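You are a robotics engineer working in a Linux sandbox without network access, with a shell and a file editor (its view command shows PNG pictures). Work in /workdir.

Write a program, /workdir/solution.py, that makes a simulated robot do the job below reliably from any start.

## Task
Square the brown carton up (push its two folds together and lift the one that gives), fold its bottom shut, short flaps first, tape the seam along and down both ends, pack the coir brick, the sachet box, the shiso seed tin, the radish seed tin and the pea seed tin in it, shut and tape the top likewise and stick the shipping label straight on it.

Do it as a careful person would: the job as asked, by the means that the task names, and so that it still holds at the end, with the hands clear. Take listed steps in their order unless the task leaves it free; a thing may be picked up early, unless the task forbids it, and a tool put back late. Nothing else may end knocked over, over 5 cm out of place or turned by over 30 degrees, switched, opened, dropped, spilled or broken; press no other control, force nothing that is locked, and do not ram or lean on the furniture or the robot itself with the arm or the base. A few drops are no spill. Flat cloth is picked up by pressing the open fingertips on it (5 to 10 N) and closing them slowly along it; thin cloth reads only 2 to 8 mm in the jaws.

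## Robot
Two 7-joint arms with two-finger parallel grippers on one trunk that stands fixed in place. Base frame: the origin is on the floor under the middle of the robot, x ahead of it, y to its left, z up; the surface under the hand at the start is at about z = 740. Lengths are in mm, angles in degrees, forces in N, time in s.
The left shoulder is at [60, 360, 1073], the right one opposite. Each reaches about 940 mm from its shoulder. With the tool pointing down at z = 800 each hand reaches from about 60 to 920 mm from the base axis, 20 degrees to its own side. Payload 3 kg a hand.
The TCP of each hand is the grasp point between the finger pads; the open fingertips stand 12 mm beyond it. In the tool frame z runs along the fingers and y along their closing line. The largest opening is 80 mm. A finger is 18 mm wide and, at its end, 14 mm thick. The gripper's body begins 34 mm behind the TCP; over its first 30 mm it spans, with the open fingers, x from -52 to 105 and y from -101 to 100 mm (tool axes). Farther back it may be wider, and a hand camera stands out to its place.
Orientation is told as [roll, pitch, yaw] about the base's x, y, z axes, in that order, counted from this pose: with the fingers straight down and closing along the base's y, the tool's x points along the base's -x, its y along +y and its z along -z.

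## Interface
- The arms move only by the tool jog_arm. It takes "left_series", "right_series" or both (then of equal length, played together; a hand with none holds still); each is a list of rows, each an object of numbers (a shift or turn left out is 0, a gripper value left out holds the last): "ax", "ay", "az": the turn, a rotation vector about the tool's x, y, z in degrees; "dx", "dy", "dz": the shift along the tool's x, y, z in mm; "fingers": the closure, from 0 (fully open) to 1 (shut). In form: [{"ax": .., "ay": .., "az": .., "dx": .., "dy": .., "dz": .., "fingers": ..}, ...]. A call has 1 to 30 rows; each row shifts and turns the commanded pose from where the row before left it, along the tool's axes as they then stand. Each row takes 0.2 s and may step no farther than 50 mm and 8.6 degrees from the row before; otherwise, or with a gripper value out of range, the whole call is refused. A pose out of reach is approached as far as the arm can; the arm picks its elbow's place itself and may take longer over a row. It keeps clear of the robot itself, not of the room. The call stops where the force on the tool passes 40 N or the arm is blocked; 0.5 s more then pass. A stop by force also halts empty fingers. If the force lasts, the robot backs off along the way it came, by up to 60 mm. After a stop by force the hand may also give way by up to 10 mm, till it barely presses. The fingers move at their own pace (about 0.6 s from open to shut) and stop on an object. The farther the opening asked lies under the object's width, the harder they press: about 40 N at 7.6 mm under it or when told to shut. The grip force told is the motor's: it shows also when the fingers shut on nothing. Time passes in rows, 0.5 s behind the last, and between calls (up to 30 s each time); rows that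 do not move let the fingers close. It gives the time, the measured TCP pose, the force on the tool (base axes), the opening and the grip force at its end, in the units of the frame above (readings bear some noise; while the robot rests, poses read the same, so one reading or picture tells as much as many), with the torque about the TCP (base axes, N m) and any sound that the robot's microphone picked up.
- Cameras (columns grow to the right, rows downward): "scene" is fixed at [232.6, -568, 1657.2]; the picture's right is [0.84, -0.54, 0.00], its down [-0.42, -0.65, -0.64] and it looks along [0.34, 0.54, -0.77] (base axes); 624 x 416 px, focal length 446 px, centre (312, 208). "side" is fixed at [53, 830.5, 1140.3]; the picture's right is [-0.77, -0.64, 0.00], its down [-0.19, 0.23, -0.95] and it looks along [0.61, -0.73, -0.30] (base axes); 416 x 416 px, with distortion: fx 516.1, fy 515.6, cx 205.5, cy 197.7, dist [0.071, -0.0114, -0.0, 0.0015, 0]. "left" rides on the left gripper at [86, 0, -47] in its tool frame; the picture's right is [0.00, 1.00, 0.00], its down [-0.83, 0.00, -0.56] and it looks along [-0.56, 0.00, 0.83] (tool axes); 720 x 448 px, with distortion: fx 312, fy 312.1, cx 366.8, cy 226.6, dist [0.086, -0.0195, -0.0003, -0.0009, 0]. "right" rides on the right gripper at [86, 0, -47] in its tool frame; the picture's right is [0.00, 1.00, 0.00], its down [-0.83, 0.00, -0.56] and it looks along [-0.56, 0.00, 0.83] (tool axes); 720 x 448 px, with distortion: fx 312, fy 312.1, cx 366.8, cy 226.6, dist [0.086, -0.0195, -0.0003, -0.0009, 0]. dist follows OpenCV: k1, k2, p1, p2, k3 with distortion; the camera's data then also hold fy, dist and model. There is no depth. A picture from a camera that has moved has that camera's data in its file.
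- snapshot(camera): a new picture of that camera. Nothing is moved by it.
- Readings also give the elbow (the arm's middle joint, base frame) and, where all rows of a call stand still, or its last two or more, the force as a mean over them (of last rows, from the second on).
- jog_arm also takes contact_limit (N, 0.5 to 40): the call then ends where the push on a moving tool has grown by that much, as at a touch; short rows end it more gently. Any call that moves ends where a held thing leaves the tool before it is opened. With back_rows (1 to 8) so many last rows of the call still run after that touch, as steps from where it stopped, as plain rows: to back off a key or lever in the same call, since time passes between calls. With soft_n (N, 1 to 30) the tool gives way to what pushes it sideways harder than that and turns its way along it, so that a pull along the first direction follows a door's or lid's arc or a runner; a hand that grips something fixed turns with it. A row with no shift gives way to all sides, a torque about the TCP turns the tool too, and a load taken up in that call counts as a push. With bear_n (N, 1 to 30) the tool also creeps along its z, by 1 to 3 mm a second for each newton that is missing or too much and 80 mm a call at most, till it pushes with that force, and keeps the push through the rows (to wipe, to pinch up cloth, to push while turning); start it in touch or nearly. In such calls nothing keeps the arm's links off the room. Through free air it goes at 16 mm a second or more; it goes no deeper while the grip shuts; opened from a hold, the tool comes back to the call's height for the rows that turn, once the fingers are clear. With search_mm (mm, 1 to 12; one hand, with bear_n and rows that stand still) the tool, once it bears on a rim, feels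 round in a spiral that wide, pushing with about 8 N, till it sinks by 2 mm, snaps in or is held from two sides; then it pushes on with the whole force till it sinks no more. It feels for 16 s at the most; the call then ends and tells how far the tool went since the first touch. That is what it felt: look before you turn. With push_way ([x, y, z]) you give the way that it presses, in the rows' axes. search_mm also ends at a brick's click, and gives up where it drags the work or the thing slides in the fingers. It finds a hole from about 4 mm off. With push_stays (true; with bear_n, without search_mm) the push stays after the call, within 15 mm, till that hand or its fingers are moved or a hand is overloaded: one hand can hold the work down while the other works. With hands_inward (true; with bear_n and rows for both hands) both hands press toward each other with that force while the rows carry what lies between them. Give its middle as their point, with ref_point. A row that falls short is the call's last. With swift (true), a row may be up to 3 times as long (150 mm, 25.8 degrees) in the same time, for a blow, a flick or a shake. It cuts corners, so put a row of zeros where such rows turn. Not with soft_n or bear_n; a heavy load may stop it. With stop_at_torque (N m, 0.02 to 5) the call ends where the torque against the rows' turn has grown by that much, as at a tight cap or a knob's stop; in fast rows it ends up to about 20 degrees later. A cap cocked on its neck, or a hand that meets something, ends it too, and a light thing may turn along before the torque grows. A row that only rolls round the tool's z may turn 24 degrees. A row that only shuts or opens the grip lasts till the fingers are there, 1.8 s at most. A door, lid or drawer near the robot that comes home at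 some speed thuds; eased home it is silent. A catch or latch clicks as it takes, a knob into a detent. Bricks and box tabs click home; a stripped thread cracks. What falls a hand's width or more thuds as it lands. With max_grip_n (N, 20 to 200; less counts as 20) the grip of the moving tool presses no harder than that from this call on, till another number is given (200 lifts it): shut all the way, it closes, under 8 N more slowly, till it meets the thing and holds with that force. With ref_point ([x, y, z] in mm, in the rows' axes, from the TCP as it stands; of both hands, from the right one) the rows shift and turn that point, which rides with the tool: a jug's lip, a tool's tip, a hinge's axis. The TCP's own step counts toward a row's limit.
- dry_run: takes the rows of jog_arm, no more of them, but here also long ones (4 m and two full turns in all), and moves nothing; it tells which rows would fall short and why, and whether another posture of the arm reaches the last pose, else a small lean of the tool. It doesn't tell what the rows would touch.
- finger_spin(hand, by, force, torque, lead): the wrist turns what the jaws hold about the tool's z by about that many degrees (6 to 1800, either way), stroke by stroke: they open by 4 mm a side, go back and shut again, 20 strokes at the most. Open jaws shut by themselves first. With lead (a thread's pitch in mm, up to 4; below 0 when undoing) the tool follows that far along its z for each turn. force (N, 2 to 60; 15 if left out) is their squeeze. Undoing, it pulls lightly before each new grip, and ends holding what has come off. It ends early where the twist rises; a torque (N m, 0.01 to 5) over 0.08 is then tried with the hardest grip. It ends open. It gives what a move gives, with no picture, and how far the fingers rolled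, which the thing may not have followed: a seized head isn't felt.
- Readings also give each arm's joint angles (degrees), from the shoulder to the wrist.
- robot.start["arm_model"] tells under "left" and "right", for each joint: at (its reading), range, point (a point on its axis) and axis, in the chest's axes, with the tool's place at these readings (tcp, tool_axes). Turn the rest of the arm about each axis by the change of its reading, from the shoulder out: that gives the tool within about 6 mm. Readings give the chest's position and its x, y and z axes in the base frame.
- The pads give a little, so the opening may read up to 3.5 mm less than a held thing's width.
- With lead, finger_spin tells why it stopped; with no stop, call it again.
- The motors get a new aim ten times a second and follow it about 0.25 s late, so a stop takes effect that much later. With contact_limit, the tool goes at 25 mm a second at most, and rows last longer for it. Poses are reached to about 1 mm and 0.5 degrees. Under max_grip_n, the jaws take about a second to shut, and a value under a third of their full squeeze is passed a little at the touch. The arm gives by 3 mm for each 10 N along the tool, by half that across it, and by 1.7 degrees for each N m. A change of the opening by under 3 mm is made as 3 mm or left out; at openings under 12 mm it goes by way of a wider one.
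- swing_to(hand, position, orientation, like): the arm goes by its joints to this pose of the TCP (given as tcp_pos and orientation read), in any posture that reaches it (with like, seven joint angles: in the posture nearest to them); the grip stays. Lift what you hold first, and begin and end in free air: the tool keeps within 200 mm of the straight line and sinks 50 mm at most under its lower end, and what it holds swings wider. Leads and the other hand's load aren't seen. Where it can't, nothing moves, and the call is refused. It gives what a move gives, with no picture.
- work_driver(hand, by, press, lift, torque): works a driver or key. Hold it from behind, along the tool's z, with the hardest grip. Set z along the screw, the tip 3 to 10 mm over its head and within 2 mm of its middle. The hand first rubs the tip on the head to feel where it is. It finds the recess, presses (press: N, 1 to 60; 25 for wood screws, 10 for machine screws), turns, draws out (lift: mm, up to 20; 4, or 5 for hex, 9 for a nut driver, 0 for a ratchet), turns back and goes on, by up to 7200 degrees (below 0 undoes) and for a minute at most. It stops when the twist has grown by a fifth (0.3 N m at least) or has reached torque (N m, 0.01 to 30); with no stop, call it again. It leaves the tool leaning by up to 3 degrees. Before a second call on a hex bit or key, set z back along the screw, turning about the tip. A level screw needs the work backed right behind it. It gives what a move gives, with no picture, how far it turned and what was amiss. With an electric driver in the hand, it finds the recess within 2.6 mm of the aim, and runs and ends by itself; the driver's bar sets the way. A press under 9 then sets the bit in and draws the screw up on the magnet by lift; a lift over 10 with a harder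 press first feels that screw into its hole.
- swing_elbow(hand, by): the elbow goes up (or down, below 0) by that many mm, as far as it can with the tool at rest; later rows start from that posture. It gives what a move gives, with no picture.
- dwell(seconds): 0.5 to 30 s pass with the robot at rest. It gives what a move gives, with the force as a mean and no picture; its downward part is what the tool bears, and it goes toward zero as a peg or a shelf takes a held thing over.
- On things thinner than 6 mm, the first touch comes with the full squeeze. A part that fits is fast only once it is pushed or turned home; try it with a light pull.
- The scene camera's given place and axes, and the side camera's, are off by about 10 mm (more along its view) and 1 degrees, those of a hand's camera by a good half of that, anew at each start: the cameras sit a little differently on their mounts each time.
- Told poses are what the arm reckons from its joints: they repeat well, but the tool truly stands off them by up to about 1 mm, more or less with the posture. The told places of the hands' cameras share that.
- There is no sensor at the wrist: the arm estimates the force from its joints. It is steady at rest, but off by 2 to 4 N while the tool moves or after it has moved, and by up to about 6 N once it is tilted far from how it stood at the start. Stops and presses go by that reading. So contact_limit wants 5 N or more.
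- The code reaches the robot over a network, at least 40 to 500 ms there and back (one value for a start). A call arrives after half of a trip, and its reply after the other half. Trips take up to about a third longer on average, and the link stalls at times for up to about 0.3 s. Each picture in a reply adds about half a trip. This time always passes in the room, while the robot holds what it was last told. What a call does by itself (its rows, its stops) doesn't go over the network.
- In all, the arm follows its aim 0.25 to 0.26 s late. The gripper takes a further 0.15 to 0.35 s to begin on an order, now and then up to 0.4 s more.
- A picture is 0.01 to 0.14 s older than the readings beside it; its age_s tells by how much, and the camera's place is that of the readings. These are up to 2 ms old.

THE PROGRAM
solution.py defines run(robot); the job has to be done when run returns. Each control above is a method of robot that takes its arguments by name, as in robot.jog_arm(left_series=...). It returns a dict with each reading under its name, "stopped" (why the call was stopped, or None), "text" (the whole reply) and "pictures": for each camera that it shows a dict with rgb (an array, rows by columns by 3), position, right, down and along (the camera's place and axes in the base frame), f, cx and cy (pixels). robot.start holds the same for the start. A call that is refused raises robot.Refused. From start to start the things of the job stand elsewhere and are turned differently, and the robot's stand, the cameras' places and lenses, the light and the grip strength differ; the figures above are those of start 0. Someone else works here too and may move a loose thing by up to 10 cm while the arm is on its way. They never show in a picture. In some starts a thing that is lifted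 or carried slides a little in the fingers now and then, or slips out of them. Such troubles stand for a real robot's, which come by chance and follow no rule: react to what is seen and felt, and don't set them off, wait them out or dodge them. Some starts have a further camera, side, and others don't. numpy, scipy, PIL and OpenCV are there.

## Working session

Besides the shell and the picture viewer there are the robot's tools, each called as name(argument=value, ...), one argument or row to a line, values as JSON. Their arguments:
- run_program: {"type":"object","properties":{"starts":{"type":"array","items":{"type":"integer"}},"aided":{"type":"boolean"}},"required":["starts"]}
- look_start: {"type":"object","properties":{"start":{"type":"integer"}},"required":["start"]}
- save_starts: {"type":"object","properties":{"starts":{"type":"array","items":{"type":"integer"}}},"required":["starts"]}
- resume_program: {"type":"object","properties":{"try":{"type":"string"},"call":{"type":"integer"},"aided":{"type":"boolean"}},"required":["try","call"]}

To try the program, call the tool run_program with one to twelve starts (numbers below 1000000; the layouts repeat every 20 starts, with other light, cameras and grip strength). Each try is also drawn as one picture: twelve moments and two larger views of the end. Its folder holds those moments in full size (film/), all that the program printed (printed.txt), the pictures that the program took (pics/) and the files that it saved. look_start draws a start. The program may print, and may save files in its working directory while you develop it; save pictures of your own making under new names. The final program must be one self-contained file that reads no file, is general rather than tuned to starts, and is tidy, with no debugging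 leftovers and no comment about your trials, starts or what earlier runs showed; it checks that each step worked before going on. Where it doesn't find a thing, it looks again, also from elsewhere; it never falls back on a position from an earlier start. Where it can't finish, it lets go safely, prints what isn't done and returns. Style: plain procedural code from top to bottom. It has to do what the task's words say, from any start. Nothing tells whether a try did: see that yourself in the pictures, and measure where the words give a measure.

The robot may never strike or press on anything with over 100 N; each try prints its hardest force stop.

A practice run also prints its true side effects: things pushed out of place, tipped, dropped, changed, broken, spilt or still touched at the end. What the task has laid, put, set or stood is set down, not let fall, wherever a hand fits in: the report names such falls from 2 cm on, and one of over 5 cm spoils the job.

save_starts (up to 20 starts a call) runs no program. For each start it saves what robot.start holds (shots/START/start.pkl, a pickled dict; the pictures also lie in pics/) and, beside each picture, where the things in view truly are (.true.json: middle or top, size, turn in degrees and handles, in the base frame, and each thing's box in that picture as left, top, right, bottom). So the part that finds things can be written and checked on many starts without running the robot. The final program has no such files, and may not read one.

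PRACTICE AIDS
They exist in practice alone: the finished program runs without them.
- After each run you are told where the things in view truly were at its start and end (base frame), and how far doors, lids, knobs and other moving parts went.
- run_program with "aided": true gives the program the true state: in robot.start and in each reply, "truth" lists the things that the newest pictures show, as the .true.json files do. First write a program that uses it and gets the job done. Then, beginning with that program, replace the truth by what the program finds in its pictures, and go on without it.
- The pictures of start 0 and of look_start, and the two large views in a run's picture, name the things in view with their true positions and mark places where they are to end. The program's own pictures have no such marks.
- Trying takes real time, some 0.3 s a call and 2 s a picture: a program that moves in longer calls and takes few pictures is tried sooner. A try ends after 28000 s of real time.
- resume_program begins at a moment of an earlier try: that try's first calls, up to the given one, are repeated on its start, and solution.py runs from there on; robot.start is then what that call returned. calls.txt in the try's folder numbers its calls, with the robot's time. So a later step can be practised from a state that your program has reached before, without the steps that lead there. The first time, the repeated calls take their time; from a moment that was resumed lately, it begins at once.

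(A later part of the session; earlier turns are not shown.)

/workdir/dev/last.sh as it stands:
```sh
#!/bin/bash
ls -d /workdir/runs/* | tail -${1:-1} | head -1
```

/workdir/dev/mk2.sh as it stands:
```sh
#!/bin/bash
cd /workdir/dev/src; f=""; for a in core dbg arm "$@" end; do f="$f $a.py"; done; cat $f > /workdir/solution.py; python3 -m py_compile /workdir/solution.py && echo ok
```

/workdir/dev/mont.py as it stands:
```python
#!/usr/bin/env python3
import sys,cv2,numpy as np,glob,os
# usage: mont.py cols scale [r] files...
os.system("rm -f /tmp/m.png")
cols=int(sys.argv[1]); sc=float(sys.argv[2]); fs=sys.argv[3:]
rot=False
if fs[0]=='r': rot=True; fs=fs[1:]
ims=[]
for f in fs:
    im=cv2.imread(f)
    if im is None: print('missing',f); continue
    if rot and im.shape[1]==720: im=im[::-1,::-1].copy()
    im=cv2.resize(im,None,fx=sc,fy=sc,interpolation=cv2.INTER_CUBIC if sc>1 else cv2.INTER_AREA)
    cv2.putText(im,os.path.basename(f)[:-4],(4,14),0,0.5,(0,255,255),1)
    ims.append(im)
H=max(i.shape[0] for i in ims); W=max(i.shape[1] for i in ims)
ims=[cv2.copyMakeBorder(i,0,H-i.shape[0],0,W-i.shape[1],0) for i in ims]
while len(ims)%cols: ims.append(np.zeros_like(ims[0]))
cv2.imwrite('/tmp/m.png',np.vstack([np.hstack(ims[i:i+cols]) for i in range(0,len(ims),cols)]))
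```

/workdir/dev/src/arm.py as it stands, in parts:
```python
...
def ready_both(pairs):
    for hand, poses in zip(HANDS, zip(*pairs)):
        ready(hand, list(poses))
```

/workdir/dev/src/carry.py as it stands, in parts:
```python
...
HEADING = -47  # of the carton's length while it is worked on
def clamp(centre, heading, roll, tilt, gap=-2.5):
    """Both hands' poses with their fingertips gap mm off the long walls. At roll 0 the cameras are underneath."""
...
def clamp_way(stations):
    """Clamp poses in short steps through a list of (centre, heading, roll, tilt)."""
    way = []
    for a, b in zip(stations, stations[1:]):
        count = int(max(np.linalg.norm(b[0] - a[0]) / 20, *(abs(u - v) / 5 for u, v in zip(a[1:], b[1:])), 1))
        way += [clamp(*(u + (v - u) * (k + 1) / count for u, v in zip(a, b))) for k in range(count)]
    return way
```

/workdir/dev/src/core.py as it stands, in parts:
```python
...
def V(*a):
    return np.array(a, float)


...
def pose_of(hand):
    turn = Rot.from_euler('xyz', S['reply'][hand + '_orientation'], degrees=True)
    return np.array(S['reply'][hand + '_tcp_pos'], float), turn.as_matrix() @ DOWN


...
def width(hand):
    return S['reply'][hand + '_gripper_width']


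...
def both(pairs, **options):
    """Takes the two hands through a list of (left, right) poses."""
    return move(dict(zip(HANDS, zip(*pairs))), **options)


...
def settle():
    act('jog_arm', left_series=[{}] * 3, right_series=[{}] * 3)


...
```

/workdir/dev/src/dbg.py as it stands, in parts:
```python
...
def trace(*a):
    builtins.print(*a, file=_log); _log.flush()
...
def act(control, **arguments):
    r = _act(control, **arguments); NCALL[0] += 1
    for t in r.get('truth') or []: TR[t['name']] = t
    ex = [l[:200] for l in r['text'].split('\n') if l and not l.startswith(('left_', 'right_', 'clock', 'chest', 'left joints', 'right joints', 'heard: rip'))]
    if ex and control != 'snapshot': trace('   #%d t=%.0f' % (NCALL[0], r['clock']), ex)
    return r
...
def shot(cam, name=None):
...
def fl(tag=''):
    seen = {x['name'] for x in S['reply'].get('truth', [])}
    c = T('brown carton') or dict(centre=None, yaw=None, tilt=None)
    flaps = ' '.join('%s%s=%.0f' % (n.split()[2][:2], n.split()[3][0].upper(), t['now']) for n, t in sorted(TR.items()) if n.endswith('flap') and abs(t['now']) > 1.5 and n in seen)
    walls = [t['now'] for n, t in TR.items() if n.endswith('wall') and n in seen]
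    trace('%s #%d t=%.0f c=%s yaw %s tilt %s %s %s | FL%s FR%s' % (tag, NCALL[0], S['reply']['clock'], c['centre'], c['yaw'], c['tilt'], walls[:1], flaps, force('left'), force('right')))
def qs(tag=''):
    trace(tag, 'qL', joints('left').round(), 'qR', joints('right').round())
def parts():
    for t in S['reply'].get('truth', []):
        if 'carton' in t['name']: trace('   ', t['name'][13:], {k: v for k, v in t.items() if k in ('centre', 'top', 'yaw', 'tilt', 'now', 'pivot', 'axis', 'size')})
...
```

```bash
cd /workdir/dev; d=$(./last.sh); echo $d; cat $d/log.txt | cut -c1-260; cat $d/printed.txt | tail -5
```

```text
/workdir/runs/045_start16
start #1 t=48 c=[559.0, 175.0, 852.0] yaw -90.0 tilt 80 [80.4]  | FL[ 1.7 -0.9 -0.2] FR[0.7 0.  0.5]
 qL [  8.  -2.   7. 126. -16.  61. -66.] qR [ -32.   14.   50.  133.   40.   34. -106.]
ready left direct -38 best 7
swung [  8.5  -2.4   6.8 126.1 -16.3  61.1 -66.2] -> [ -91.6   86.6   87.1  134.1    4.6   47.9 -186.2] like [ -91.6   84.7   87.1  134.2    7.    47.9 -187.8] leeway 7
ready right direct -38 best -7
swung [ -31.7   13.8   49.6  133.3   39.6   34.1 -106.2] -> [ -92.5  -76.5   93.1  135.3  160.4  135.5 -196.8] like [ -92.3  -78.8   92.9  135.5  163.6  136.1 -194.5] leeway -7
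ready qL [ -92.   87.   87.  134.    5.   48. -186.] qR [ -92.  -76.   93.  135.  160.  136. -197.]
   #4 t=59 ['right hand out of reach, approached as far as the arm can: row 6 (row 6: joint 5, 7 at its end (1 is at the shoulder); short by 12.0 mm and 1.0 degrees)']
clamped #7 t=63 c=[560.0, 175.0, 853.0] yaw -90.0 tilt 88 [87.8]  | FL[-0.6  3.7  2.9] FR[-0.8 -5.6  3.5]
way #10 t=67 c=[554.0, 173.0, 911.0] yaw -178.0 tilt 90 [90.2]  | FL[-0.1  4.7  0.2] FR[ 0.5 -3.1  1.2]
way #13 t=71 c=[541.0, 162.0, 915.0] yaw -179.0 tilt 89 [89.4]  | FL[0.1 4.3 0. ] FR[-1.  -3.4  2. ]
way #16 t=76 c=[534.0, 151.0, 924.0] yaw -179.0 tilt 87 [87.6]  | FL[-0.2  4.1 -0.4] FR[-1.1 -3.7  1.4]
way #19 t=80 c=[534.0, 139.0, 933.0] yaw -179.0 tilt 85 [85.0]  | FL[ 0.6  6.3 -0.3] FR[-0.9 -3.3  1.6]
way #22 t=84 c=[596.0, 76.0, 866.0] yaw 159.0 tilt 90 [76.6]  | FL[ 1.1 -0.9  0.4] FR[-0.4  1.4  2. ]
way #25 t=90 c=[627.0, -4.0, 866.0] yaw 133.0 tilt 90 [75.1]  | FL[ 0.7 -1.6 -0.4] FR[-0.3  0.7  0.5]
 qL [  -9.   69.   53.   66.   -4.   79. -109.] qR [ -68.  -56.   97.  147.  132.   56. -104.]
z 874 #27 t=93 c=[627.0, -4.0, 866.0] yaw 133.0 tilt 90 [75.1]  | FL[ 1.2 -0.9  1.2] FR[0.  1.4 1.8]
z 870 #29 t=96 c=[627.0, -4.0, 866.0] yaw 133.0 tilt 90 [75.1]  | FL[ 1.2 -0.5  1.1] FR[-0.9  1.3  2.5]
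z 866 #31 t=98 c=[627.0, -4.0, 866.0] yaw 133.0 tilt 90 [75.1]  | FL[-0.1 -0.4  0.6] FR[-0.6  1.7  2.8]
z 863 #33 t=101 c=[627.0, -4.0, 866.0] yaw 133.0 tilt 90 [75.1]  | FL[ 0.3 -0.6  0. ] FR[-0.7  2.1  2.4]
z 860 #35 t=104 c=[627.0, -4.0, 866.0] yaw 133.0 tilt 90 [75.1]  | FL[ 0.  -0.4  0. ] FR[-1.1  1.8  1.9]
open #37 t=106 c=[627.0, -4.0, 866.0] yaw 133.0 tilt 90 [75.1]  | FL[-0.7 -0.8  0.5] FR[-0.2  0.8  1.7]
     {'centre': [627.0, -4.0, 866.0], 'size': [220.0, 101.0, 4.0], 'yaw': 133.0, 'tilt': 90}
    back wall {'centre': [492.0, -78.0, 866.0], 'axis': [0.0, 0.0, 1.0], 'pivot': [418.0, 4.0, 866.0], 'now': 104.9}
    front bottom flap {'centre': [627.0, -4.0, 955.0], 'axis': [0.68, -0.73, 0.0], 'pivot': [627.0, -4.0, 917.0], 'now': 0.1}
    front top flap {'centre': [627.0, -4.0, 778.0], 'axis': [-0.68, 0.73, 0.0], 'pivot': [627.0, -4.0, 816.0], 'now': -0.9}
    back bottom flap {'centre': [492.0, -78.0, 955.0], 'axis': [-0.68, 0.73, 0.0], 'pivot': [492.0, -78.0, 917.0], 'now': 0.3}
    back top flap {'centre': [492.0, -78.0, 778.0], 'axis': [0.68, -0.73, 0.0], 'pivot': [492.0, -78.0, 816.0], 'now': -0.2}
    left wall {'centre': [636.0, -123.0, 866.0], 'axis': [0.0, 0.0, 1.0], 'pivot': [569.0, -157.0, 866.0], 'now': 75.1}
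    left bottom flap {'centre': [636.0, -123.0, 951.0], 'axis': [-0.88, -0.47, 0.0], 'pivot': [636.0, -123.0, 913.0], 'now': 0.0}
    left top flap {'centre': [636.0, -123.0, 782.0], 'axis': [0.88, 0.47, 0.0], 'pivot': [636.0, -123.0, 820.0], 'now': 0.0}
```

```bash
cd /workdir/runs; cut -c1-200 020_start16/log.txt | grep -v "^    " | head -40;  cut -c1-200 021_start16/log.txt | grep -v "^    " | head -30; cut -c1-150 022_start16/log.txt | grep -v "^    " | head -30;  cut -c1-150 027_start16/log.txt | grep -v "^    " | head -30
```

```text
pushed t=8 c=[561.0, 105.0, 742.0] yaw -90.0 tilt 0 [('back', 178.0)]  | FL[ 1.4 26.1  2.2] FR[ -0.6 -26.4   4.9] 
th 6 t=10 c=[560.0, 104.0, 751.0] yaw -90.0 tilt 5 [('back', 173.8)]  | FL[ 0.5 26.   0.2] FR[ -0.5 -25.9   1.6] 
th 12 t=11 c=[560.0, 103.0, 762.0] yaw -90.0 tilt 11 [('back', 167.9)]  | FL[ 1.8 16.7  1.4] FR[ -0.3 -17.9  -2. ] 
th 20 t=13 c=[560.0, 100.0, 775.0] yaw -90.0 tilt 17 [('back', 156.3)]  | FL[0.7 8.8 0.3] FR[ 0.9 -9.2 -2.3] 
th 30 t=15 c=[560.0, 128.0, 788.0] yaw -90.0 tilt 24 [('back', 145.7)]  | FL[1.4 2.2 0.4] FR[-0.1 -5.5 -0.8] 
th 45 t=18 c=[560.0, 169.0, 803.0] yaw -90.0 tilt 30 [('back', 133.2)]  | FL[0.2 1.5 0.9] FR[-0.5 -4.2 -0.5] 
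th 60 t=21 c=[560.0, 206.0, 817.0] yaw -90.0 tilt 40 [('back', 117.3)]  | FL[0.9 1.8 1.3] FR[ 0.  -2.5 -1.8] 
th 75 t=23 c=[559.0, 194.0, 830.0] yaw -90.0 tilt 49 [('back', 102.6)]  | FL[ 0.9  1.8 -0.4] FR[ 0.1 -1.9 -0.7] 
th 90 t=25 c=[559.0, 180.0, 841.0] yaw -91.0 tilt 58 [('back', 87.5)]  | FL[0.5 2.3 1.2] FR[ 0.2 -2.  -0.8] 
th 105 t=28 c=[559.0, 164.0, 849.0] yaw -91.0 tilt 67 [('back', 72.3)]  | FL[ 1.   2.5 -0.3] FR[-1.1 -1.4 -0.9] 
th 120 t=30 c=[560.0, 147.0, 855.0] yaw -90.0 tilt 76 [('back', 56.9)]  | FL[0.9 1.9 1.6] FR[ 0.  -1.9 -0.7] 
th 135 t=32 c=[561.0, 132.0, 862.0] yaw -91.0 tilt 85 [('back', 45.0)]  | FL[0.3 9.2 8.6] FR[-0.2 -7.8 -5.8] 
[] t=32.3 stop=None
back 124 t=35 c=[560.0, 135.0, 855.0] yaw -94.0 tilt 85 [('back', 54.5)]  | FL[ 0.  -0.2  0.9] FR[-0.8 -0.5  1.8] 
back 112 t=37 c=[559.0, 156.0, 853.0] yaw 89.0 tilt 90 [('back', 89.7)]  | FL[ 0.9 -0.2  3.9] FR[-0.8  0.1  2.8] 
back 100 t=39 c=[559.0, 159.0, 853.0] yaw -90.0 tilt 89 [('back', 91.4)]  | FL[-0.5 -0.4 12.3] FR[ 0.6 -0.4  1.8] 
back 88 t=41 c=[559.0, 163.0, 853.0] yaw -91.0 tilt 87 [('back', 93.2)]  | FL[-2.9 -0.5 20.2] FR[-0.9  0.7  1.3] 
left away t=44 c=[559.0, 175.0, 852.0] yaw -90.0 tilt 80 [('back', 99.6)]  | FL[1.4 0.2 1.3] FR[-0.9  0.7  1.3] 
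free t=48 c=[559.0, 175.0, 852.0] yaw -90.0 tilt 80 [('back', 99.6)]  | FL[ 1.7 -0.9 -0.2] FR[0.7 0.  0.5] 
 t=55 c=[559.0, 175.0, 852.0] yaw -90.0 tilt 80 [('back', 99.6)]  | FL[ 1.1 -0.6  0.5] FR[-1.1  1.5  1.6] 
start t=48 c=[559.0, 175.0, 852.0] yaw -90.0 tilt 80 [('left', 80.4)]  | FL[ 1.7 -0.9 -0.2] FR[0.7 0.  0.5] 
[] t=47.8 stop=None
[pre] t=52.6 stop=None
near t=54 c=[559.0, 175.0, 852.0] yaw -90.0 tilt 80 [('left', 80.4)]  | FL[ 0.6  0.7 -0.3] FR[-0.8  0.3  2.5] 
clamped t=58 c=[559.0, 179.0, 853.0] yaw -91.0 tilt 90 [('left', 89.8)]  | FL[0.9 8.3 2.9] FR[-0.8 -7.2  5.4] 
[] t=57.9  l [558.6 193.  901.5] [-90.2  -0.1   0.2] F[0.9 8.3 2.9] T[-0.01, 0.0, 0.22] w64.5 g1 | r [559.8  11.7 901.2] [89.9  0.   0.1] F[-0.8 -7.2  5.4] T[-0.34, 0.2, -0.01] w63.5 g0
lifted t=62 c=[559.0, 180.0, 931.0] yaw -178.0 tilt 90 [('left', 90.3)]  | FL[ 0.5  5.2 -1.2] FR[-1.1 -6.4  1.4] 
tipped t=69 c=[556.0, 168.0, 903.0] yaw -180.0 tilt 90 [('left', 89.7)]  | FL[ 0.8  5.6 -0.8] FR[-0.7 -5.3  1.4] 
[] t=69.0 stop=None
low t=71 c=[556.0, 168.0, 872.0] yaw -180.0 tilt 90 [('left', 90.0)]  | FL[0.2 4.8 0.8] FR[-1.6 -3.6  2.3] 
down t=74 c=[556.0, 168.0, 866.0] yaw -180.0 tilt 90 [('left', 89.9)]  | FL[0.6 6.4 6.4] FR[-0.8 -4.9  8. ] 
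open t=76 c=[556.0, 168.0, 866.0] yaw -180.0 tilt 90 [('left', 89.8)]  | FL[ 0.1 -0.9 -0.2] FR[0.  1.3 1.6] 
start t=76 c=[556.0, 168.0, 866.0] yaw -180.0 tilt 90 [90.2]  | FL[ 0.1 -0.9 -0.2] FR[0.  1.3 1.6]  
[-0.  1.  0.]
[above] t=86.6 stop=None
in t=89 c=[556.0, 168.0, 866.0] yaw -180.0 tilt 90 [90.2]  | FL[ 1.  -1.   1.1] FR[-0.2  0.1  0.4]  
[] t=88.9  l [555.3 152.2 988.5] [ -0.1   0.  -90. ] F[ 1.  -1.   1.1] T[0.17, 0.11, 0.01] w0.0 g15 | r [556.1  30.7 989.1] [ 0.1  0.  90. ] F[-0.2  0
out 15 t=93 c=[556.0, 168.0, 866.0] yaw -180.0 tilt 90 [91.0] baB=-13 frB=-13 | FL[ 0.2 -6.3  2.3] FR[0.1 5.5 1.2]  
out 30 t=96 c=[556.0, 168.0, 866.0] yaw -180.0 tilt 90 [91.0] baB=-28 frB=-28 | FL[ 1.1 -6.8  3.7] FR[-0.3  6.2  2.7]  
out 45 t=99 c=[556.0, 168.0, 866.0] yaw -180.0 tilt 90 [91.0] baB=-43 frB=-44 | FL[ 0.7 -5.9  6.2] FR[-1.3  4.3  3.3]  
out 60 t=102 c=[556.0, 168.0, 866.0] yaw -180.0 tilt 90 [91.0] baB=-59 frB=-59 | FL[ 0.5 -3.3  6.7] FR[-1.3  2.1  6.1]  
out 75 t=104 c=[556.0, 168.0, 866.0] yaw -180.0 tilt 90 [90.9] baB=-74 frB=-75 | FL[ 2.5 -1.8  5.9] FR[-0.8  0.5  6.4]  
out 90 t=107 c=[556.0, 168.0, 866.0] yaw -180.0 tilt 90 [90.9] baB=-90 frB=-90 | FL[0.1 0.4 7.5] FR[ 0.1 -0.8  4.4]  
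back t=111 c=[556.0, 168.0, 866.0] yaw -180.0 tilt 90 [91.2] baB=-50 frB=-50 | FL[ 0.7 -0.4  1.1] FR[-0.1 -1.1 -1.3]  
 t=111 c=[556.0, 168.0, 866.0] yaw -180.0 tilt 90 [91.2] baB=-50 frB=-50 | FL[ 0.7 -0.4  1.1] FR[-0.1 -1.1 -1.3]  
later t=111 c=[556.0, 168.0, 866.0] yaw -180.0 tilt 90 [91.2] baB=-50 frB=-50 | FL[ 0.7 -0.4  1.1] FR[-0.1 -1.1 -1.3]  
free t=125 c=[556.0, 168.0, 866.0] yaw -180.0 tilt 90 [91.2] baB=-50 frB=-50 | FL[ 1.3  0.3 -0.8] FR[ 0.4  0.3 -0.3]  
start t=159 c=[557.0, 168.0, 866.0] yaw -179.0 tilt 90 [88.0] baB=-49 frB=-50 leB=76 riB=75 riT=1 | FL[0.4 0.5 0.1] FR[-0.2  0.8 -0.9]  
[] t=162.1 stop=None
140 t=166 c=[557.0, 168.0, 866.0] yaw -179.0 tilt 90 [87.9] baB=-55 frB=-50 leB=137 riB=138 riT=1 | FL[-3.  -0.5  5.3] FR[3.3 0.8 3.3]  
[] t=166.5 stop=None
back t=170 c=[557.0, 168.0, 866.0] yaw -179.0 tilt 90 [87.7] baB=-49 frB=-50 leB=80 riB=80 riT=1 | FL[ 0.5 -1.7 -0.1] FR[ 0.6 -0.3  0.1]  
150 t=174 c=[558.0, 167.0, 866.0] yaw -179.0 tilt 90 [87.5] baB=-57 frB=-51 leB=146 riB=147 riT=1 | FL[-3.9  0.1  6. ] FR[ 3.7 -0.2  5.5]  
[] t=174.3 stop=None
back t=178 c=[558.0, 167.0, 866.0] yaw -179.0 tilt 90 [87.5] baB=-49 frB=-50 leB=85 riB=85 riT=1 | FL[ 0.2  0.2 -0.8] FR[0.2 0.8 0. ]  
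160 t=182 c=[557.0, 167.0, 866.0] yaw -180.0 tilt 90 [87.5] baB=-59 frB=-58 leB=155 riB=158 riT=1 | FL[-5.1 -0.2  8.4] FR[4.1 0.4 5.3]  
[] t=182.4 stop=None
back t=186 c=[558.0, 167.0, 866.0] yaw -180.0 tilt 90 [87.4] baB=-49 frB=-50 leB=95 riB=96 riT=1 | FL[ 1.1 -0.4 -0.4] FR[-0.7  0.7  0.9]  
free t=189 c=[558.0, 167.0, 866.0] yaw -180.0 tilt 90 [87.4] baB=-49 frB=-50 leB=95 riB=96 riT=1 | FL[ 1.1 -0.9  0.8] FR[-1.4  0.6 -0.3]  
```

```bash
cd /workdir/dev/src; cat > t1.py <<'EOF'
def trial():
    shot('scene'); fl('start'); qs()
    c, spot = V(559, 103, 900), V(560, -40, 0)
    mid = V(559, 103, 0)
    way = clamp_way([(c, 0, 90, 0), (c + V(0, 0, 60), 0, 90, 0), (c + V(30, 0, 50), 0, 135, 0), (c + V(46.5, 0, 0), 0, 180, 0), (c + V(46.5, 0, -28), 0, 180, 0)])
    pre = [clamp(c + V(0, 0, 150), 0, 90, 0, 80), clamp(c, 0, 90, 0, 20)]
    ready_both(pre + way); qs('ready')
    both(pre, opening=64)
    both([clamp(c, 0, 90, 0)], mm=4); settle(); shot('side'); fl('clamped')
    both(way, mm=20, deg=5); settle(); shot('side'); fl('way')
    both([clamp(c + V(46.5, 0, -35), 0, 180, 0)], mm=3); settle(); fl('down')
    both([clamp(c + V(46.5, 0, -35), 0, 180, 0, 15)], mm=5); shot('side'); fl('open')
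    both([clamp(c + V(46.5, 0, 100), 0, 180, 0, 100)])
    c = mid + V(0, 0, 866)
    way = clamp_way([(c, 0, 0, 42), (c + V(0, 0, 15), 0, 0, 42), (spot + V(0, 0, 881), HEADING, 0, 42), (spot + V(0, 0, 870), HEADING, 0, 42)])
    pre = [clamp(c + V(0, 0, 180), 0, 0, 42, 90), clamp(c, 0, 0, 42, 20)]
    ready_both(pre + way); qs('ready')
    both(pre)
    both([clamp(c, 0, 0, 42)], mm=4); settle(); shot('side', 's0'); fl('clamped')
    n = len(way)
    for k in range(3):
        both(way[n * k // 3:n * (k + 1) // 3], mm=20, deg=5); settle(); shot('side', 's%d' % (k + 1)); fl('way')
    qs()
    for z in (866, 864):
        both([clamp(spot + V(0, 0, z), HEADING, 0, 42)], mm=3); settle(); fl('z %d' % z)
    both([clamp(spot + V(0, 0, z), HEADING, 0, 42, 25)], mm=5); shot('side', 's6'); fl('open'); shot('scene', 'c0'); parts()
    both([clamp(spot + V(0, 0, 1060), HEADING, 0, 60, 60)])
EOF
../mk2.sh carry t1
```

```text
ok
```

resume_program(
  try="020_start16",
  call=28,
  aided=true,
)

```text
start 16: the program ran to its end; ended at 120 s after 38 calls; force stops 0; side effects: none; picture: runs/046_start16/film.png
truly, at the start (base frame, mm): brown carton middle [560.0, 105.0, 742.0], turned -90.0 degrees; coir brick middle [514.0, 429.0, 763.0], turned 44.0 degrees; brown carton inside top [515.0, 105.0, 818.0], turned -90.0 degrees; sachet box middle [606.0, 323.0, 761.0], turned 37.0 degrees; shiso seed tin middle [691.0, 368.0, 766.0], turned 33.0 degrees; radish seed tin middle [631.0, 438.0, 766.0], turned 43.0 degrees; pea seed tin middle [571.0, 507.0, 766.0], turned 53.0 degrees; shipping label middle [622.0, -400.0, 815.0], turned -90.0 degrees; brown carton back bottom flap middle [471.0, -45.0, 751.0], turned to 0.0 degrees (shut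 90.0, open 0.0); brown carton right bottom flap middle [475.0, -80.0, 744.0], turned to -0.0 degrees (shut 90.0, open 0.0); brown carton back wall middle [560.0, -45.0, 751.0], turned to 178.0 degrees (shut 90.0, open 0.0); brown carton right wall middle [560.0, -80.0, 744.0], turned to 2.0 degrees (shut 90.0, open 0.0); picking board middle [595.0, 406.0, 743.0], turned 41.0 degrees; brown carton back top flap middle [649.0, -45.0, 751.0], turned to 0.0 degrees (shut 90.0, open 0.0); brown carton right top flap middle [645.0, -80.0, 744.0], turned to -0.0 degrees (shut 90.0, open 0.0); brown carton front bottom flap middle [471.0, 105.0, 742.0], turned to 0.0 degrees (shut 90.0, open 0.0)
truly, at the end (base frame, mm): brown carton middle [624.0, -2.0, 866.0], turned 133.0 degrees; coir brick middle [514.0, 429.0, 763.0], turned 44.0 degrees; sachet box middle [606.0, 323.0, 761.0], turned 37.0 degrees; shiso seed tin middle [691.0, 368.0, 766.0], turned 33.0 degrees; radish seed tin middle [631.0, 438.0, 766.0], turned 43.0 degrees; pea seed tin middle [571.0, 507.0, 766.0], turned 53.0 degrees; shipping label middle [622.0, -400.0, 815.0], turned -90.0 degrees; brown carton front bottom flap middle [624.0, -2.0, 955.0], turned to 0.1 degrees (shut 90.0, open 0.0); brown carton back bottom flap middle [486.0, -70.0, 955.0], turned to 0.0 degrees (shut 90.0, open 0.0); brown carton left bottom flap middle [630.0, -118.0, 951.0], turned to 0.0 degrees (shut 90.0, open 0.0); brown carton back wall middle [486.0, -70.0, 866.0], turned to 106.9 degrees (shut 90.0, open 0.0); brown carton right bottom flap middle [479.0, 47.0, 951.0], turned to 0.1 degrees (shut 90.0, open 0.0); brown carton left wall middle [630.0, -118.0, 866.0], turned to 73.1 degrees (shut 90.0, open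 0.0); brown carton right wall middle [479.0, 47.0, 866.0], turned to 73.1 degrees (shut 90.0, open 0.0); brown carton front top flap middle [624.0, -2.0, 778.0], turned to 0.0 degrees (shut 90.0, open 0.0); brown carton back top flap middle [486.0, -70.0, 778.0], turned to -0.0 degrees (shut 90.0, open 0.0)
truly, parts that move: brown carton back bottom flap turns from 90 (shut) to 0 (open) degrees: 0 at the start, 0 to 0 on the way, 0 at the end; brown carton right bottom flap turns from 90 (shut) to 0 (open) degrees: -0 at the start, -0 to 0.1 on the way, 0.1 at the end; brown carton back wall turns from 90 (shut) to 0 (open) degrees: 178 at the start, 89.8 to 178 on the way, 106.9 at the end; brown carton right wall turns from 90 (shut) to 0 (open) degrees: 2 at the start, 2 to 90.2 on the way, 73.1 at the end; brown carton back top flap turns from 90 (shut) to 0 (open) degrees: 0 at the start, 0 to 0.2 on the way, -0 at the end; brown carton right top flap turns from 90 (shut) to 0 (open) degrees: -0 at the start, -0 to -0 on the way, -0 at the end; brown carton front bottom flap turns from 90 (shut) to 0 (open) degrees: 0 at the start, 0 to 0.1 on the way, 0.1 at the end; brown carton left wall turns from 90 (shut) to 0 (open) degrees: 80.4 at the start, 73.1 to 90.2 on the way, 73.1 at the end
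```

```bash
cd /workdir/dev; d=$(./last.sh); echo $d; cat $d/log.txt | cut -c1-260; cat $d/printed.txt | tail -5; tail -1 $d/calls.txt | cut -c1-80
```

```text
/workdir/runs/046_start16
start #1 t=48 c=[559.0, 175.0, 852.0] yaw -90.0 tilt 80 [80.4]  | FL[ 1.7 -0.9 -0.2] FR[0.7 0.  0.5]
 qL [  8.  -2.   7. 126. -16.  61. -66.] qR [ -32.   14.   50.  133.   40.   34. -106.]
ready left direct 11 best 11
ready right direct 11 best 11
ready qL [-12.  13.  -3. 127.  78. 100. -51.] qR [-41.  20.  55. 128.  89.  70. -52.]
clamped #7 t=62 c=[560.0, 179.0, 853.0] yaw -92.0 tilt 90 [89.6]  | FL[-0.4  5.4  2.7] FR[-2.5 -7.9  4.6]
way #10 t=71 c=[556.0, 180.0, 870.0] yaw -180.0 tilt 90 [90.2]  | FL[0.6 5.4 0. ] FR[-0.5 -5.4  2.5]
down #12 t=75 c=[557.0, 180.0, 866.0] yaw -180.0 tilt 90 [90.0]  | FL[1.3 7.  6. ] FR[-0.5 -6.1  6.7]
open #14 t=76 c=[557.0, 180.0, 866.0] yaw -180.0 tilt 90 [89.9]  | FL[-0.6  0.2  0.6] FR[0.7 1.9 1.8]
ready right direct -30 best 25
swung [-34.3  32.4  46.7 119.8  82.2  67.2  37. ] -> [ -77.8  -21.7   90.1  125.5   78.1   70.4 -117.1] like [ -77.8  -24.6   89.   125.4   79.9   73.  -117.2] leeway 23
ready qL [ -10.   -2.    3.  129.   52.   71. -123.] qR [ -78.  -22.   90.  126.   78.   70. -117.]
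clamped #21 t=95 c=[579.0, 177.0, 866.0] yaw 180.0 tilt 90 [74.0]  | FL[0.6 1.1 1. ] FR[-0.2 -1.8  1.8]
way #24 t=99 c=[598.0, 139.0, 866.0] yaw 169.0 tilt 90 [73.8]  | FL[ 0.1 -0.7  0.1] FR[-0.2  1.3  1.1]
way #27 t=104 c=[619.0, 57.0, 866.0] yaw 149.0 tilt 90 [73.3]  | FL[ 0.8 -0.1 -1.2] FR[-0.8  1.1  0.6]
way #30 t=108 c=[623.0, -2.0, 866.0] yaw 133.0 tilt 90 [73.1]  | FL[ 1.3 -2.4  0.2] FR[0.3 0.8 2.3]
 qL [  10.   47.   12.   81.   34.   79. -131.] qR [ -74.  -29.  110.  144.  140.   34. -126.]
z 866 #32 t=112 c=[624.0, -2.0, 866.0] yaw 133.0 tilt 90 [73.1]  | FL[ 1.2 -1.4  0.4] FR[-0.3  0.1  1.7]
z 864 #34 t=114 c=[624.0, -2.0, 866.0] yaw 133.0 tilt 90 [73.1]  | FL[ 0.8 -1.1  0.5] FR[-0.7  0.8  2.7]
open #36 t=116 c=[624.0, -2.0, 866.0] yaw 133.0 tilt 90 [73.1]  | FL[-0.5 -2.1  0.4] FR[-0.2  1.1 -0.1]
     {'centre': [624.0, -2.0, 866.0], 'size': [220.0, 101.0, 4.0], 'yaw': 133.0, 'tilt': 90}
    back wall {'centre': [486.0, -70.0, 866.0], 'axis': [0.0, 0.0, 1.0], 'pivot': [413.0, 12.0, 866.0], 'now': 106.9}
    front bottom flap {'centre': [624.0, -2.0, 955.0], 'axis': [0.68, -0.73, 0.0], 'pivot': [624.0, -2.0, 917.0], 'now': 0.1}
    back bottom flap {'centre': [486.0, -70.0, 955.0], 'axis': [-0.68, 0.73, 0.0], 'pivot': [486.0, -70.0, 917.0], 'now': 0.0}
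    front top flap {'centre': [624.0, -2.0, 778.0], 'axis': [-0.68, 0.73, 0.0], 'pivot': [624.0, -2.0, 816.0], 'now': 0.0}
    back top flap {'centre': [486.0, -70.0, 778.0], 'axis': [0.68, -0.73, 0.0], 'pivot': [486.0, -70.0, 816.0], 'now': -0.0}
    left wall {'centre': [630.0, -118.0, 866.0], 'axis': [0.0, 0.0, 1.0], 'pivot': [562.0, -149.0, 866.0], 'now': 73.1}
    right wall {'centre': [479.0, 47.0, 866.0], 'axis': [0.0, 0.0, 1.0], 'pivot': [547.0, 78.0, 866.0], 'now': 73.1}
    left bottom flap {'centre': [630.0, -118.0, 951.0], 'axis': [-0.9, -0.44, 0.0], 'pivot': [630.0, -118.0, 913.0], 'now': 0.0}
    left top flap {'centre': [630.0, -118.0, 782.0], 'axis': [0.9, 0.44, 0.0], 'pivot': [630.0, -118.0, 820.0], 'now': 0.0}
66 119.4 s jog_arm
```

```bash
cd /workdir/dev; d=$(./last.sh); ls $d/film; sed -n '28,52p' $d/calls.txt | tr '\n' ';'; ./mont.py 3 1 $d/film/*07* $d/film/*08* $d/film/*09* $d/s0.png $d/s1.png $d/c0.png
```

```text
00_46s.png
01_48s.png
02_56s.png
03_70s.png
04_77s.png
05_85s.png
06_91s.png
07_98s.png
08_104s.png
09_116s.png
10_117s.png
11_120s.png
28 47.8 s jog_arm;29 48.1 s snapshot;30 52.7 s jog_arm;31 56.4 s jog_arm;32 59.0 s jog_arm;33 61.0 s jog_arm;34 62.5 s jog_arm;35 62.9 s snapshot;36 69.8 s jog_arm;37 71.3 s jog_arm;38 71.6 s snapshot;39 73.3 s jog_arm;40 74.8 s jog_arm;41 76.5 s jog_arm;42 77.0 s snapshot;43 78.8 s jog_arm;44 84.5 s jog_arm;45 89.3 s swing_to;46 91.4 s jog_arm;47 93.5 s jog_arm;48 95.1 s jog_arm;49 95.6 s snapshot;50 97.7 s jog_arm;51 99.2 s jog_arm;52 99.5 s snapshot;
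```

View /tmp/m.png

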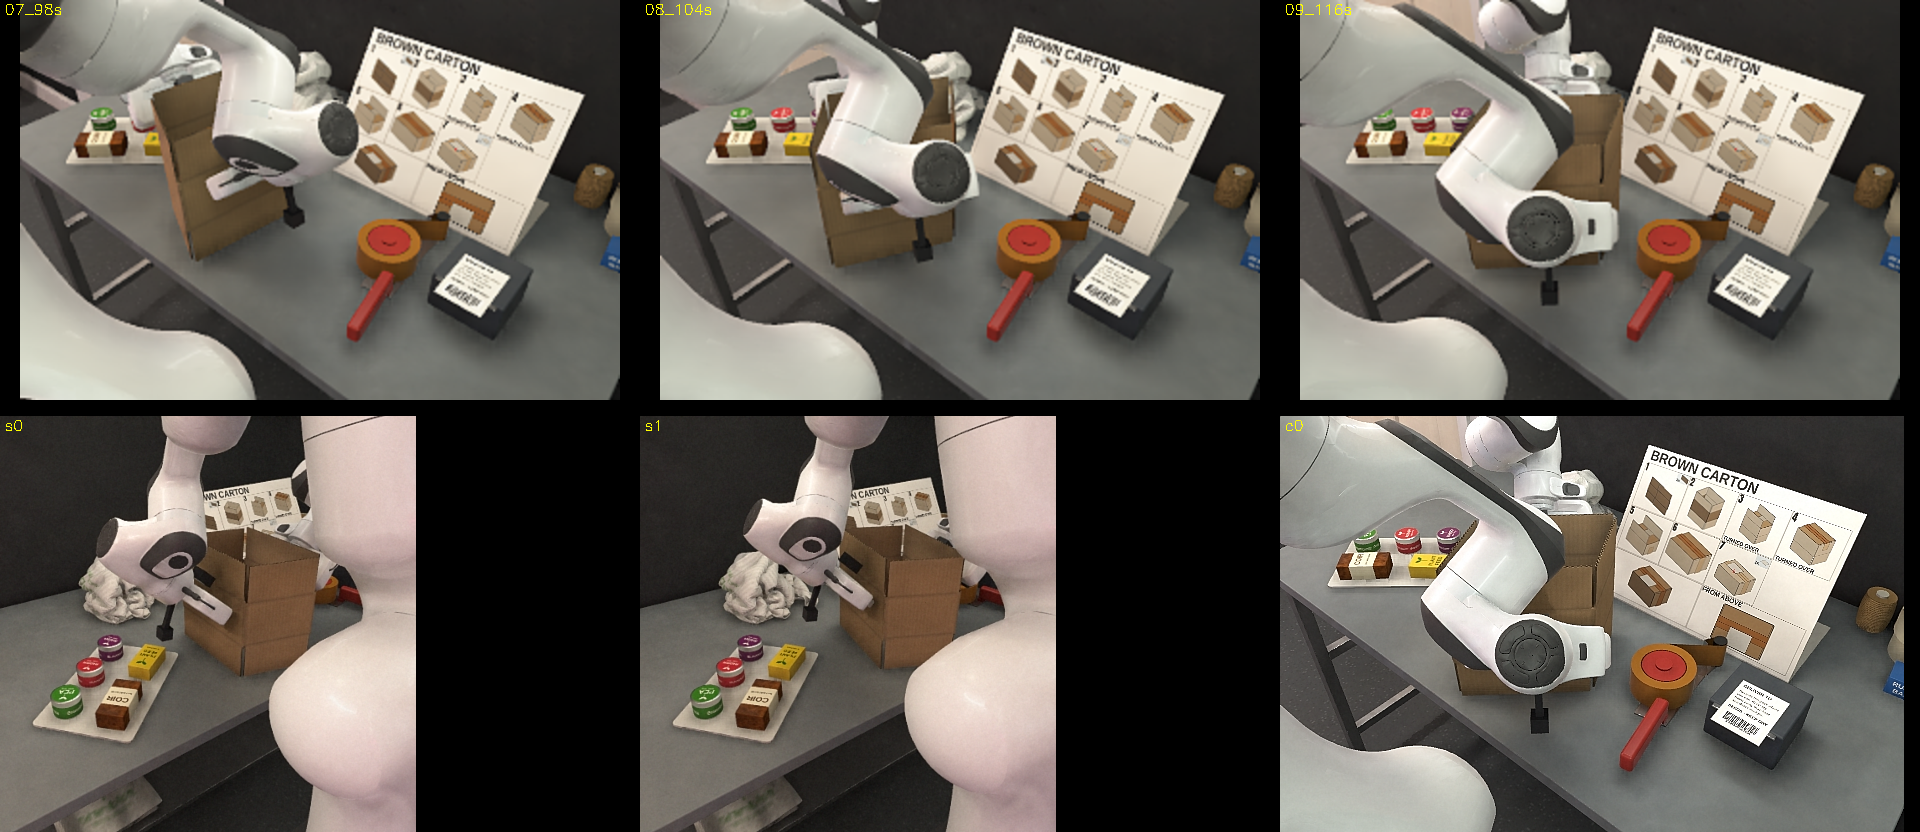

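```bash
cd /workdir/dev/src; cat > t2.py <<'EOF'
def trial():
    shot('side'); fl('start'); qs()
    c = V(557, 103, 866)
    for g in (10, 4, 2, 0, -1.5, -3, -5):
        both([clamp(c, 0, 0, 42, g)], mm=2); settle(); shot('side'); fl('gap %g' % g)
        trace('    ', pose_of('left')[0], pose_of('right')[0], width('left'))
EOF
../mk2.sh carry t2
```

```text
ok
```

resume_program(
  try="046_start16",
  call=46,
  aided=true,
)

```text
start 16: the program ran to its end; ended at 115 s after 22 calls; force stops 0; side effects: kit carton is still touched; kit carton back is still touched; picture: runs/047_start16/film.png
truly, at the start (base frame, mm): brown carton middle [560.0, 105.0, 742.0], turned -90.0 degrees; coir brick middle [514.0, 429.0, 763.0], turned 44.0 degrees; brown carton inside top [515.0, 105.0, 818.0], turned -90.0 degrees; sachet box middle [606.0, 323.0, 761.0], turned 37.0 degrees; shiso seed tin middle [691.0, 368.0, 766.0], turned 33.0 degrees; radish seed tin middle [631.0, 438.0, 766.0], turned 43.0 degrees; pea seed tin middle [571.0, 507.0, 766.0], turned 53.0 degrees; shipping label middle [622.0, -400.0, 815.0], turned -90.0 degrees; brown carton back bottom flap middle [471.0, -45.0, 751.0], turned to 0.0 degrees (shut 90.0, open 0.0); brown carton right bottom flap middle [475.0, -80.0, 744.0], turned to -0.0 degrees (shut 90.0, open 0.0); brown carton back wall middle [560.0, -45.0, 751.0], turned to 178.0 degrees (shut 90.0, open 0.0); brown carton right wall middle [560.0, -80.0, 744.0], turned to 2.0 degrees (shut 90.0, open 0.0); picking board middle [595.0, 406.0, 743.0], turned 41.0 degrees; brown carton back top flap middle [649.0, -45.0, 751.0], turned to 0.0 degrees (shut 90.0, open 0.0); brown carton right top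 flap middle [645.0, -80.0, 744.0], turned to -0.0 degrees (shut 90.0, open 0.0); brown carton front bottom flap middle [471.0, 105.0, 742.0], turned to 0.0 degrees (shut 90.0, open 0.0)
truly, at the end (base frame, mm): brown carton middle [581.0, 176.0, 866.0], turned -180.0 degrees; coir brick middle [514.0, 429.0, 763.0], turned 44.0 degrees; sachet box middle [606.0, 323.0, 761.0], turned 37.0 degrees; shiso seed tin middle [691.0, 368.0, 766.0], turned 33.0 degrees; radish seed tin middle [631.0, 438.0, 766.0], turned 43.0 degrees; pea seed tin middle [571.0, 507.0, 766.0], turned 53.0 degrees; shipping label middle [622.0, -400.0, 815.0], turned -90.0 degrees; brown carton back wall middle [530.0, 31.0, 866.0], turned to 110.1 degrees (shut 90.0, open 0.0); brown carton front bottom flap middle [581.0, 176.0, 955.0], turned to 0.1 degrees (shut 90.0, open 0.0); brown carton back bottom flap middle [530.0, 31.0, 955.0], turned to 0.0 degrees (shut 90.0, open 0.0); brown carton front top flap middle [581.0, 176.0, 778.0], turned to 0.0 degrees (shut 90.0, open 0.0); brown carton back top flap middle [530.0, 31.0, 778.0], turned to -0.0 degrees (shut 90.0, open 0.0); brown carton left wall middle [667.0, 103.0, 866.0], turned to 69.9 degrees (shut 90.0, open 0.0); brown carton right wall middle [443.0, 104.0, 866.0], turned to 69.9 degrees (shut 90.0, open 0.0); brown carton left bottom flap middle [667.0, 103.0, 951.0], turned to 0.0 degrees (shut 90.0, open 0.0); brown carton right bottom flap middle [444.0, 104.0, 951.0], turned to 0.1 degrees (shut 90.0, open 0.0)
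truly, parts that move: brown carton back bottom flap turns from 90 (shut) to 0 (open) degrees: 0 at the start, 0 to 0 on the way, 0 at the end; brown carton right bottom flap turns from 90 (shut) to 0 (open) degrees: -0 at the start, -0 to 0.1 on the way, 0.1 at the end; brown carton back wall turns from 90 (shut) to 0 (open) degrees: 178 at the start, 89.8 to 178 on the way, 110.1 at the end; brown carton right wall turns from 90 (shut) to 0 (open) degrees: 2 at the start, 2 to 90.2 on the way, 69.9 at the end; brown carton back top flap turns from 90 (shut) to 0 (open) degrees: 0 at the start, 0 to 0 on the way, -0 at the end; brown carton right top flap turns from 90 (shut) to 0 (open) degrees: -0 at the start, -0 to -0 on the way, -0 at the end; brown carton front bottom flap turns from 90 (shut) to 0 (open) degrees: 0 at the start, 0 to 0.1 on the way, 0.1 at the end; brown carton left wall turns from 90 (shut) to 0 (open) degrees: 80.4 at the start, 69.9 to 90.2 on the way, 69.9 at the end
```

```bash
cd /workdir/dev; d=$(./last.sh); echo $d; cat $d/log.txt | cut -c1-260; cat $d/printed.txt | tail -5; tail -1 $d/calls.txt | cut -c1-80
```

```text
/workdir/runs/047_start16
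start #1 t=91 c=[557.0, 180.0, 866.0] yaw -180.0 tilt 90 [90.1]  | FL[ 1.3 -1.1  1. ] FR[ 0.2 -0.2  2. ]
 qL [  -4.   18.    9.  131.   66.   51. -139.] qR [ -99.  -42.  121.  121.  103.   69. -130.]
gap 10 #4 t=96 c=[557.0, 180.0, 866.0] yaw -180.0 tilt 90 [90.1]  | FL[0.8 0.9 0.8] FR[-0.4 -1.6  2.6]
     [557.7 207.1 873.6] [557.   -0.9 873.5] 64.0
gap 4 #7 t=99 c=[557.0, 180.0, 866.0] yaw -180.0 tilt 90 [90.1]  | FL[0.5 0.2 0.6] FR[-1.6 -0.7  1.5]
     [557.6 201.1 872.7] [557.1   5.7 873.6] 64.0
gap 2 #10 t=102 c=[557.0, 180.0, 866.0] yaw -180.0 tilt 90 [90.1]  | FL[0.7 0.1 0.6] FR[-1.3 -0.3  1.6]
     [557.5 199.  872.7] [556.6   8.1 873.6] 64.0
gap 0 #13 t=105 c=[557.0, 180.0, 866.0] yaw -180.0 tilt 90 [90.1]  | FL[ 0.7  0.6 -0.2] FR[-1.6 -0.1  1.4]
     [557.9 197.3 873. ] [556.8   9.5 873.5] 64.0
gap -1.5 #16 t=108 c=[557.0, 180.0, 866.0] yaw -180.0 tilt 90 [90.2]  | FL[ 0.5  3.3 -0.2] FR[-1.5 -2.3  1. ]
     [558.  196.7 873.1] [557.2   9.9 873.7] 64.0
gap -3 #19 t=112 c=[557.0, 180.0, 866.0] yaw -180.0 tilt 90 [90.5]  | FL[ 0.2  6.  -0.5] FR[-1.7 -4.8  1.1]
     [558.1 196.6 873.1] [557.2   9.7 873.9] 64.0
gap -5 #22 t=115 c=[581.0, 176.0, 866.0] yaw -180.0 tilt 90 [110.1]  | FL[ 0.   2.3 -0.2] FR[-0.3 -1.3  1.1]
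     [557.7 192.6 873.4] [556.8  14.5 873.9] 64.0
68 115.2 s snapshot
```

```bash
cd /workdir/dev/src; cat > t2.py <<'EOF'
def trial():
    shot('side'); fl('start'); qs()
    c = V(605.5, 103, 900)
    for g in (-2.5, -1.5, -3.5, -5, -7, -2.5):
        both([clamp(c, 0, 180, 0, g)], mm=5); settle(); shot('side'); fl('gap %g' % g)
        act('dwell', seconds=15); shot('side'); fl('  later')
    for t in (3, 6, 10, 15, 20):
        both([clamp(c, 0, 180, -t, -2.5)], mm=5, deg=2); settle(); shot('side'); fl('tilt %g' % t)
        act('dwell', seconds=10); shot('side'); fl('  later')
EOF
../mk2.sh carry t2
```

```text
ok
```

resume_program(
  try="046_start16",
  call=37,
  aided=true,
)

```text
start 16: the program ran to its end; ended at 264 s after 56 calls; force stops 0; side effects: kit carton is still touched; kit carton back is still touched; picture: runs/048_start16/film.png
truly, at the start (base frame, mm): brown carton middle [560.0, 105.0, 742.0], turned -90.0 degrees; coir brick middle [514.0, 429.0, 763.0], turned 44.0 degrees; brown carton inside top [515.0, 105.0, 818.0], turned -90.0 degrees; sachet box middle [606.0, 323.0, 761.0], turned 37.0 degrees; shiso seed tin middle [691.0, 368.0, 766.0], turned 33.0 degrees; radish seed tin middle [631.0, 438.0, 766.0], turned 43.0 degrees; pea seed tin middle [571.0, 507.0, 766.0], turned 53.0 degrees; shipping label middle [622.0, -400.0, 815.0], turned -90.0 degrees; brown carton back bottom flap middle [471.0, -45.0, 751.0], turned to 0.0 degrees (shut 90.0, open 0.0); brown carton right bottom flap middle [475.0, -80.0, 744.0], turned to -0.0 degrees (shut 90.0, open 0.0); brown carton back wall middle [560.0, -45.0, 751.0], turned to 178.0 degrees (shut 90.0, open 0.0); brown carton right wall middle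 [560.0, -80.0, 744.0], turned to 2.0 degrees (shut 90.0, open 0.0); picking board middle [595.0, 406.0, 743.0], turned 41.0 degrees; brown carton back top flap middle [649.0, -45.0, 751.0], turned to 0.0 degrees (shut 90.0, open 0.0); brown carton right top flap middle [645.0, -80.0, 744.0], turned to -0.0 degrees (shut 90.0, open 0.0); brown carton front bottom flap middle [471.0, 105.0, 742.0], turned to 0.0 degrees (shut 90.0, open 0.0)
truly, at the end (base frame, mm): brown carton middle [605.0, 174.0, 866.0], turned 180.0 degrees; coir brick middle [514.0, 429.0, 763.0], turned 44.0 degrees; sachet box middle [606.0, 323.0, 761.0], turned 37.0 degrees; shiso seed tin middle [691.0, 368.0, 766.0], turned 33.0 degrees; radish seed tin middle [631.0, 438.0, 766.0], turned 43.0 degrees; pea seed tin middle [571.0, 507.0, 766.0], turned 53.0 degrees; shipping label middle [622.0, -400.0, 815.0], turned -90.0 degrees; brown carton front bottom flap middle [605.0, 174.0, 955.0], turned to 0.1 degrees (shut 90.0, open 0.0); brown carton back wall middle [548.0, 32.0, 866.0], turned to 112.3 degrees (shut 90.0, open 0.0); brown carton back bottom flap middle [548.0, 32.0, 955.0], turned to 0.0 degrees (shut 90.0, open 0.0); brown carton left wall middle [688.0, 102.0, 866.0], turned to 67.7 degrees (shut 90.0, open 0.0); brown carton front top flap middle [605.0, 174.0, 778.0], turned to -0.0 degrees (shut 90.0, open 0.0); brown carton left bottom flap middle [688.0, 102.0, 951.0], turned to 0.0 degrees (shut 90.0, open 0.0); brown carton back top flap middle [548.0, 32.0, 778.0], turned to 1.0 degrees (shut 90.0, open 0.0); brown carton right wall middle [465.0, 104.0, 866.0], turned to 67.7 degrees (shut 90.0, open 0.0); brown carton right bottom flap middle [465.0, 104.0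, 951.0], turned to 0.1 degrees (shut 90.0, open 0.0)
truly, parts that move: brown carton back bottom flap turns from 90 (shut) to 0 (open) degrees: 0 at the start, 0 to 0 on the way, 0 at the end; brown carton right bottom flap turns from 90 (shut) to 0 (open) degrees: -0 at the start, -0 to 0.1 on the way, 0.1 at the end; brown carton back wall turns from 90 (shut) to 0 (open) degrees: 178 at the start, 89.3 to 178 on the way, 112.3 at the end; brown carton right wall turns from 90 (shut) to 0 (open) degrees: 2 at the start, 2 to 90.2 on the way, 67.7 at the end; brown carton back top flap turns from 90 (shut) to 0 (open) degrees: 0 at the start, 0 to 1 on the way, 1 at the end; brown carton right top flap turns from 90 (shut) to 0 (open) degrees: -0 at the start, -0 to -0 on the way, -0 at the end; brown carton front bottom flap turns from 90 (shut) to 0 (open) degrees: 0 at the start, 0 to 0.1 on the way, 0.1 at the end; brown carton left wall turns from 90 (shut) to 0 (open) degrees: 80.4 at the start, 67.7 to 90.8 on the way, 67.7 at the end
```

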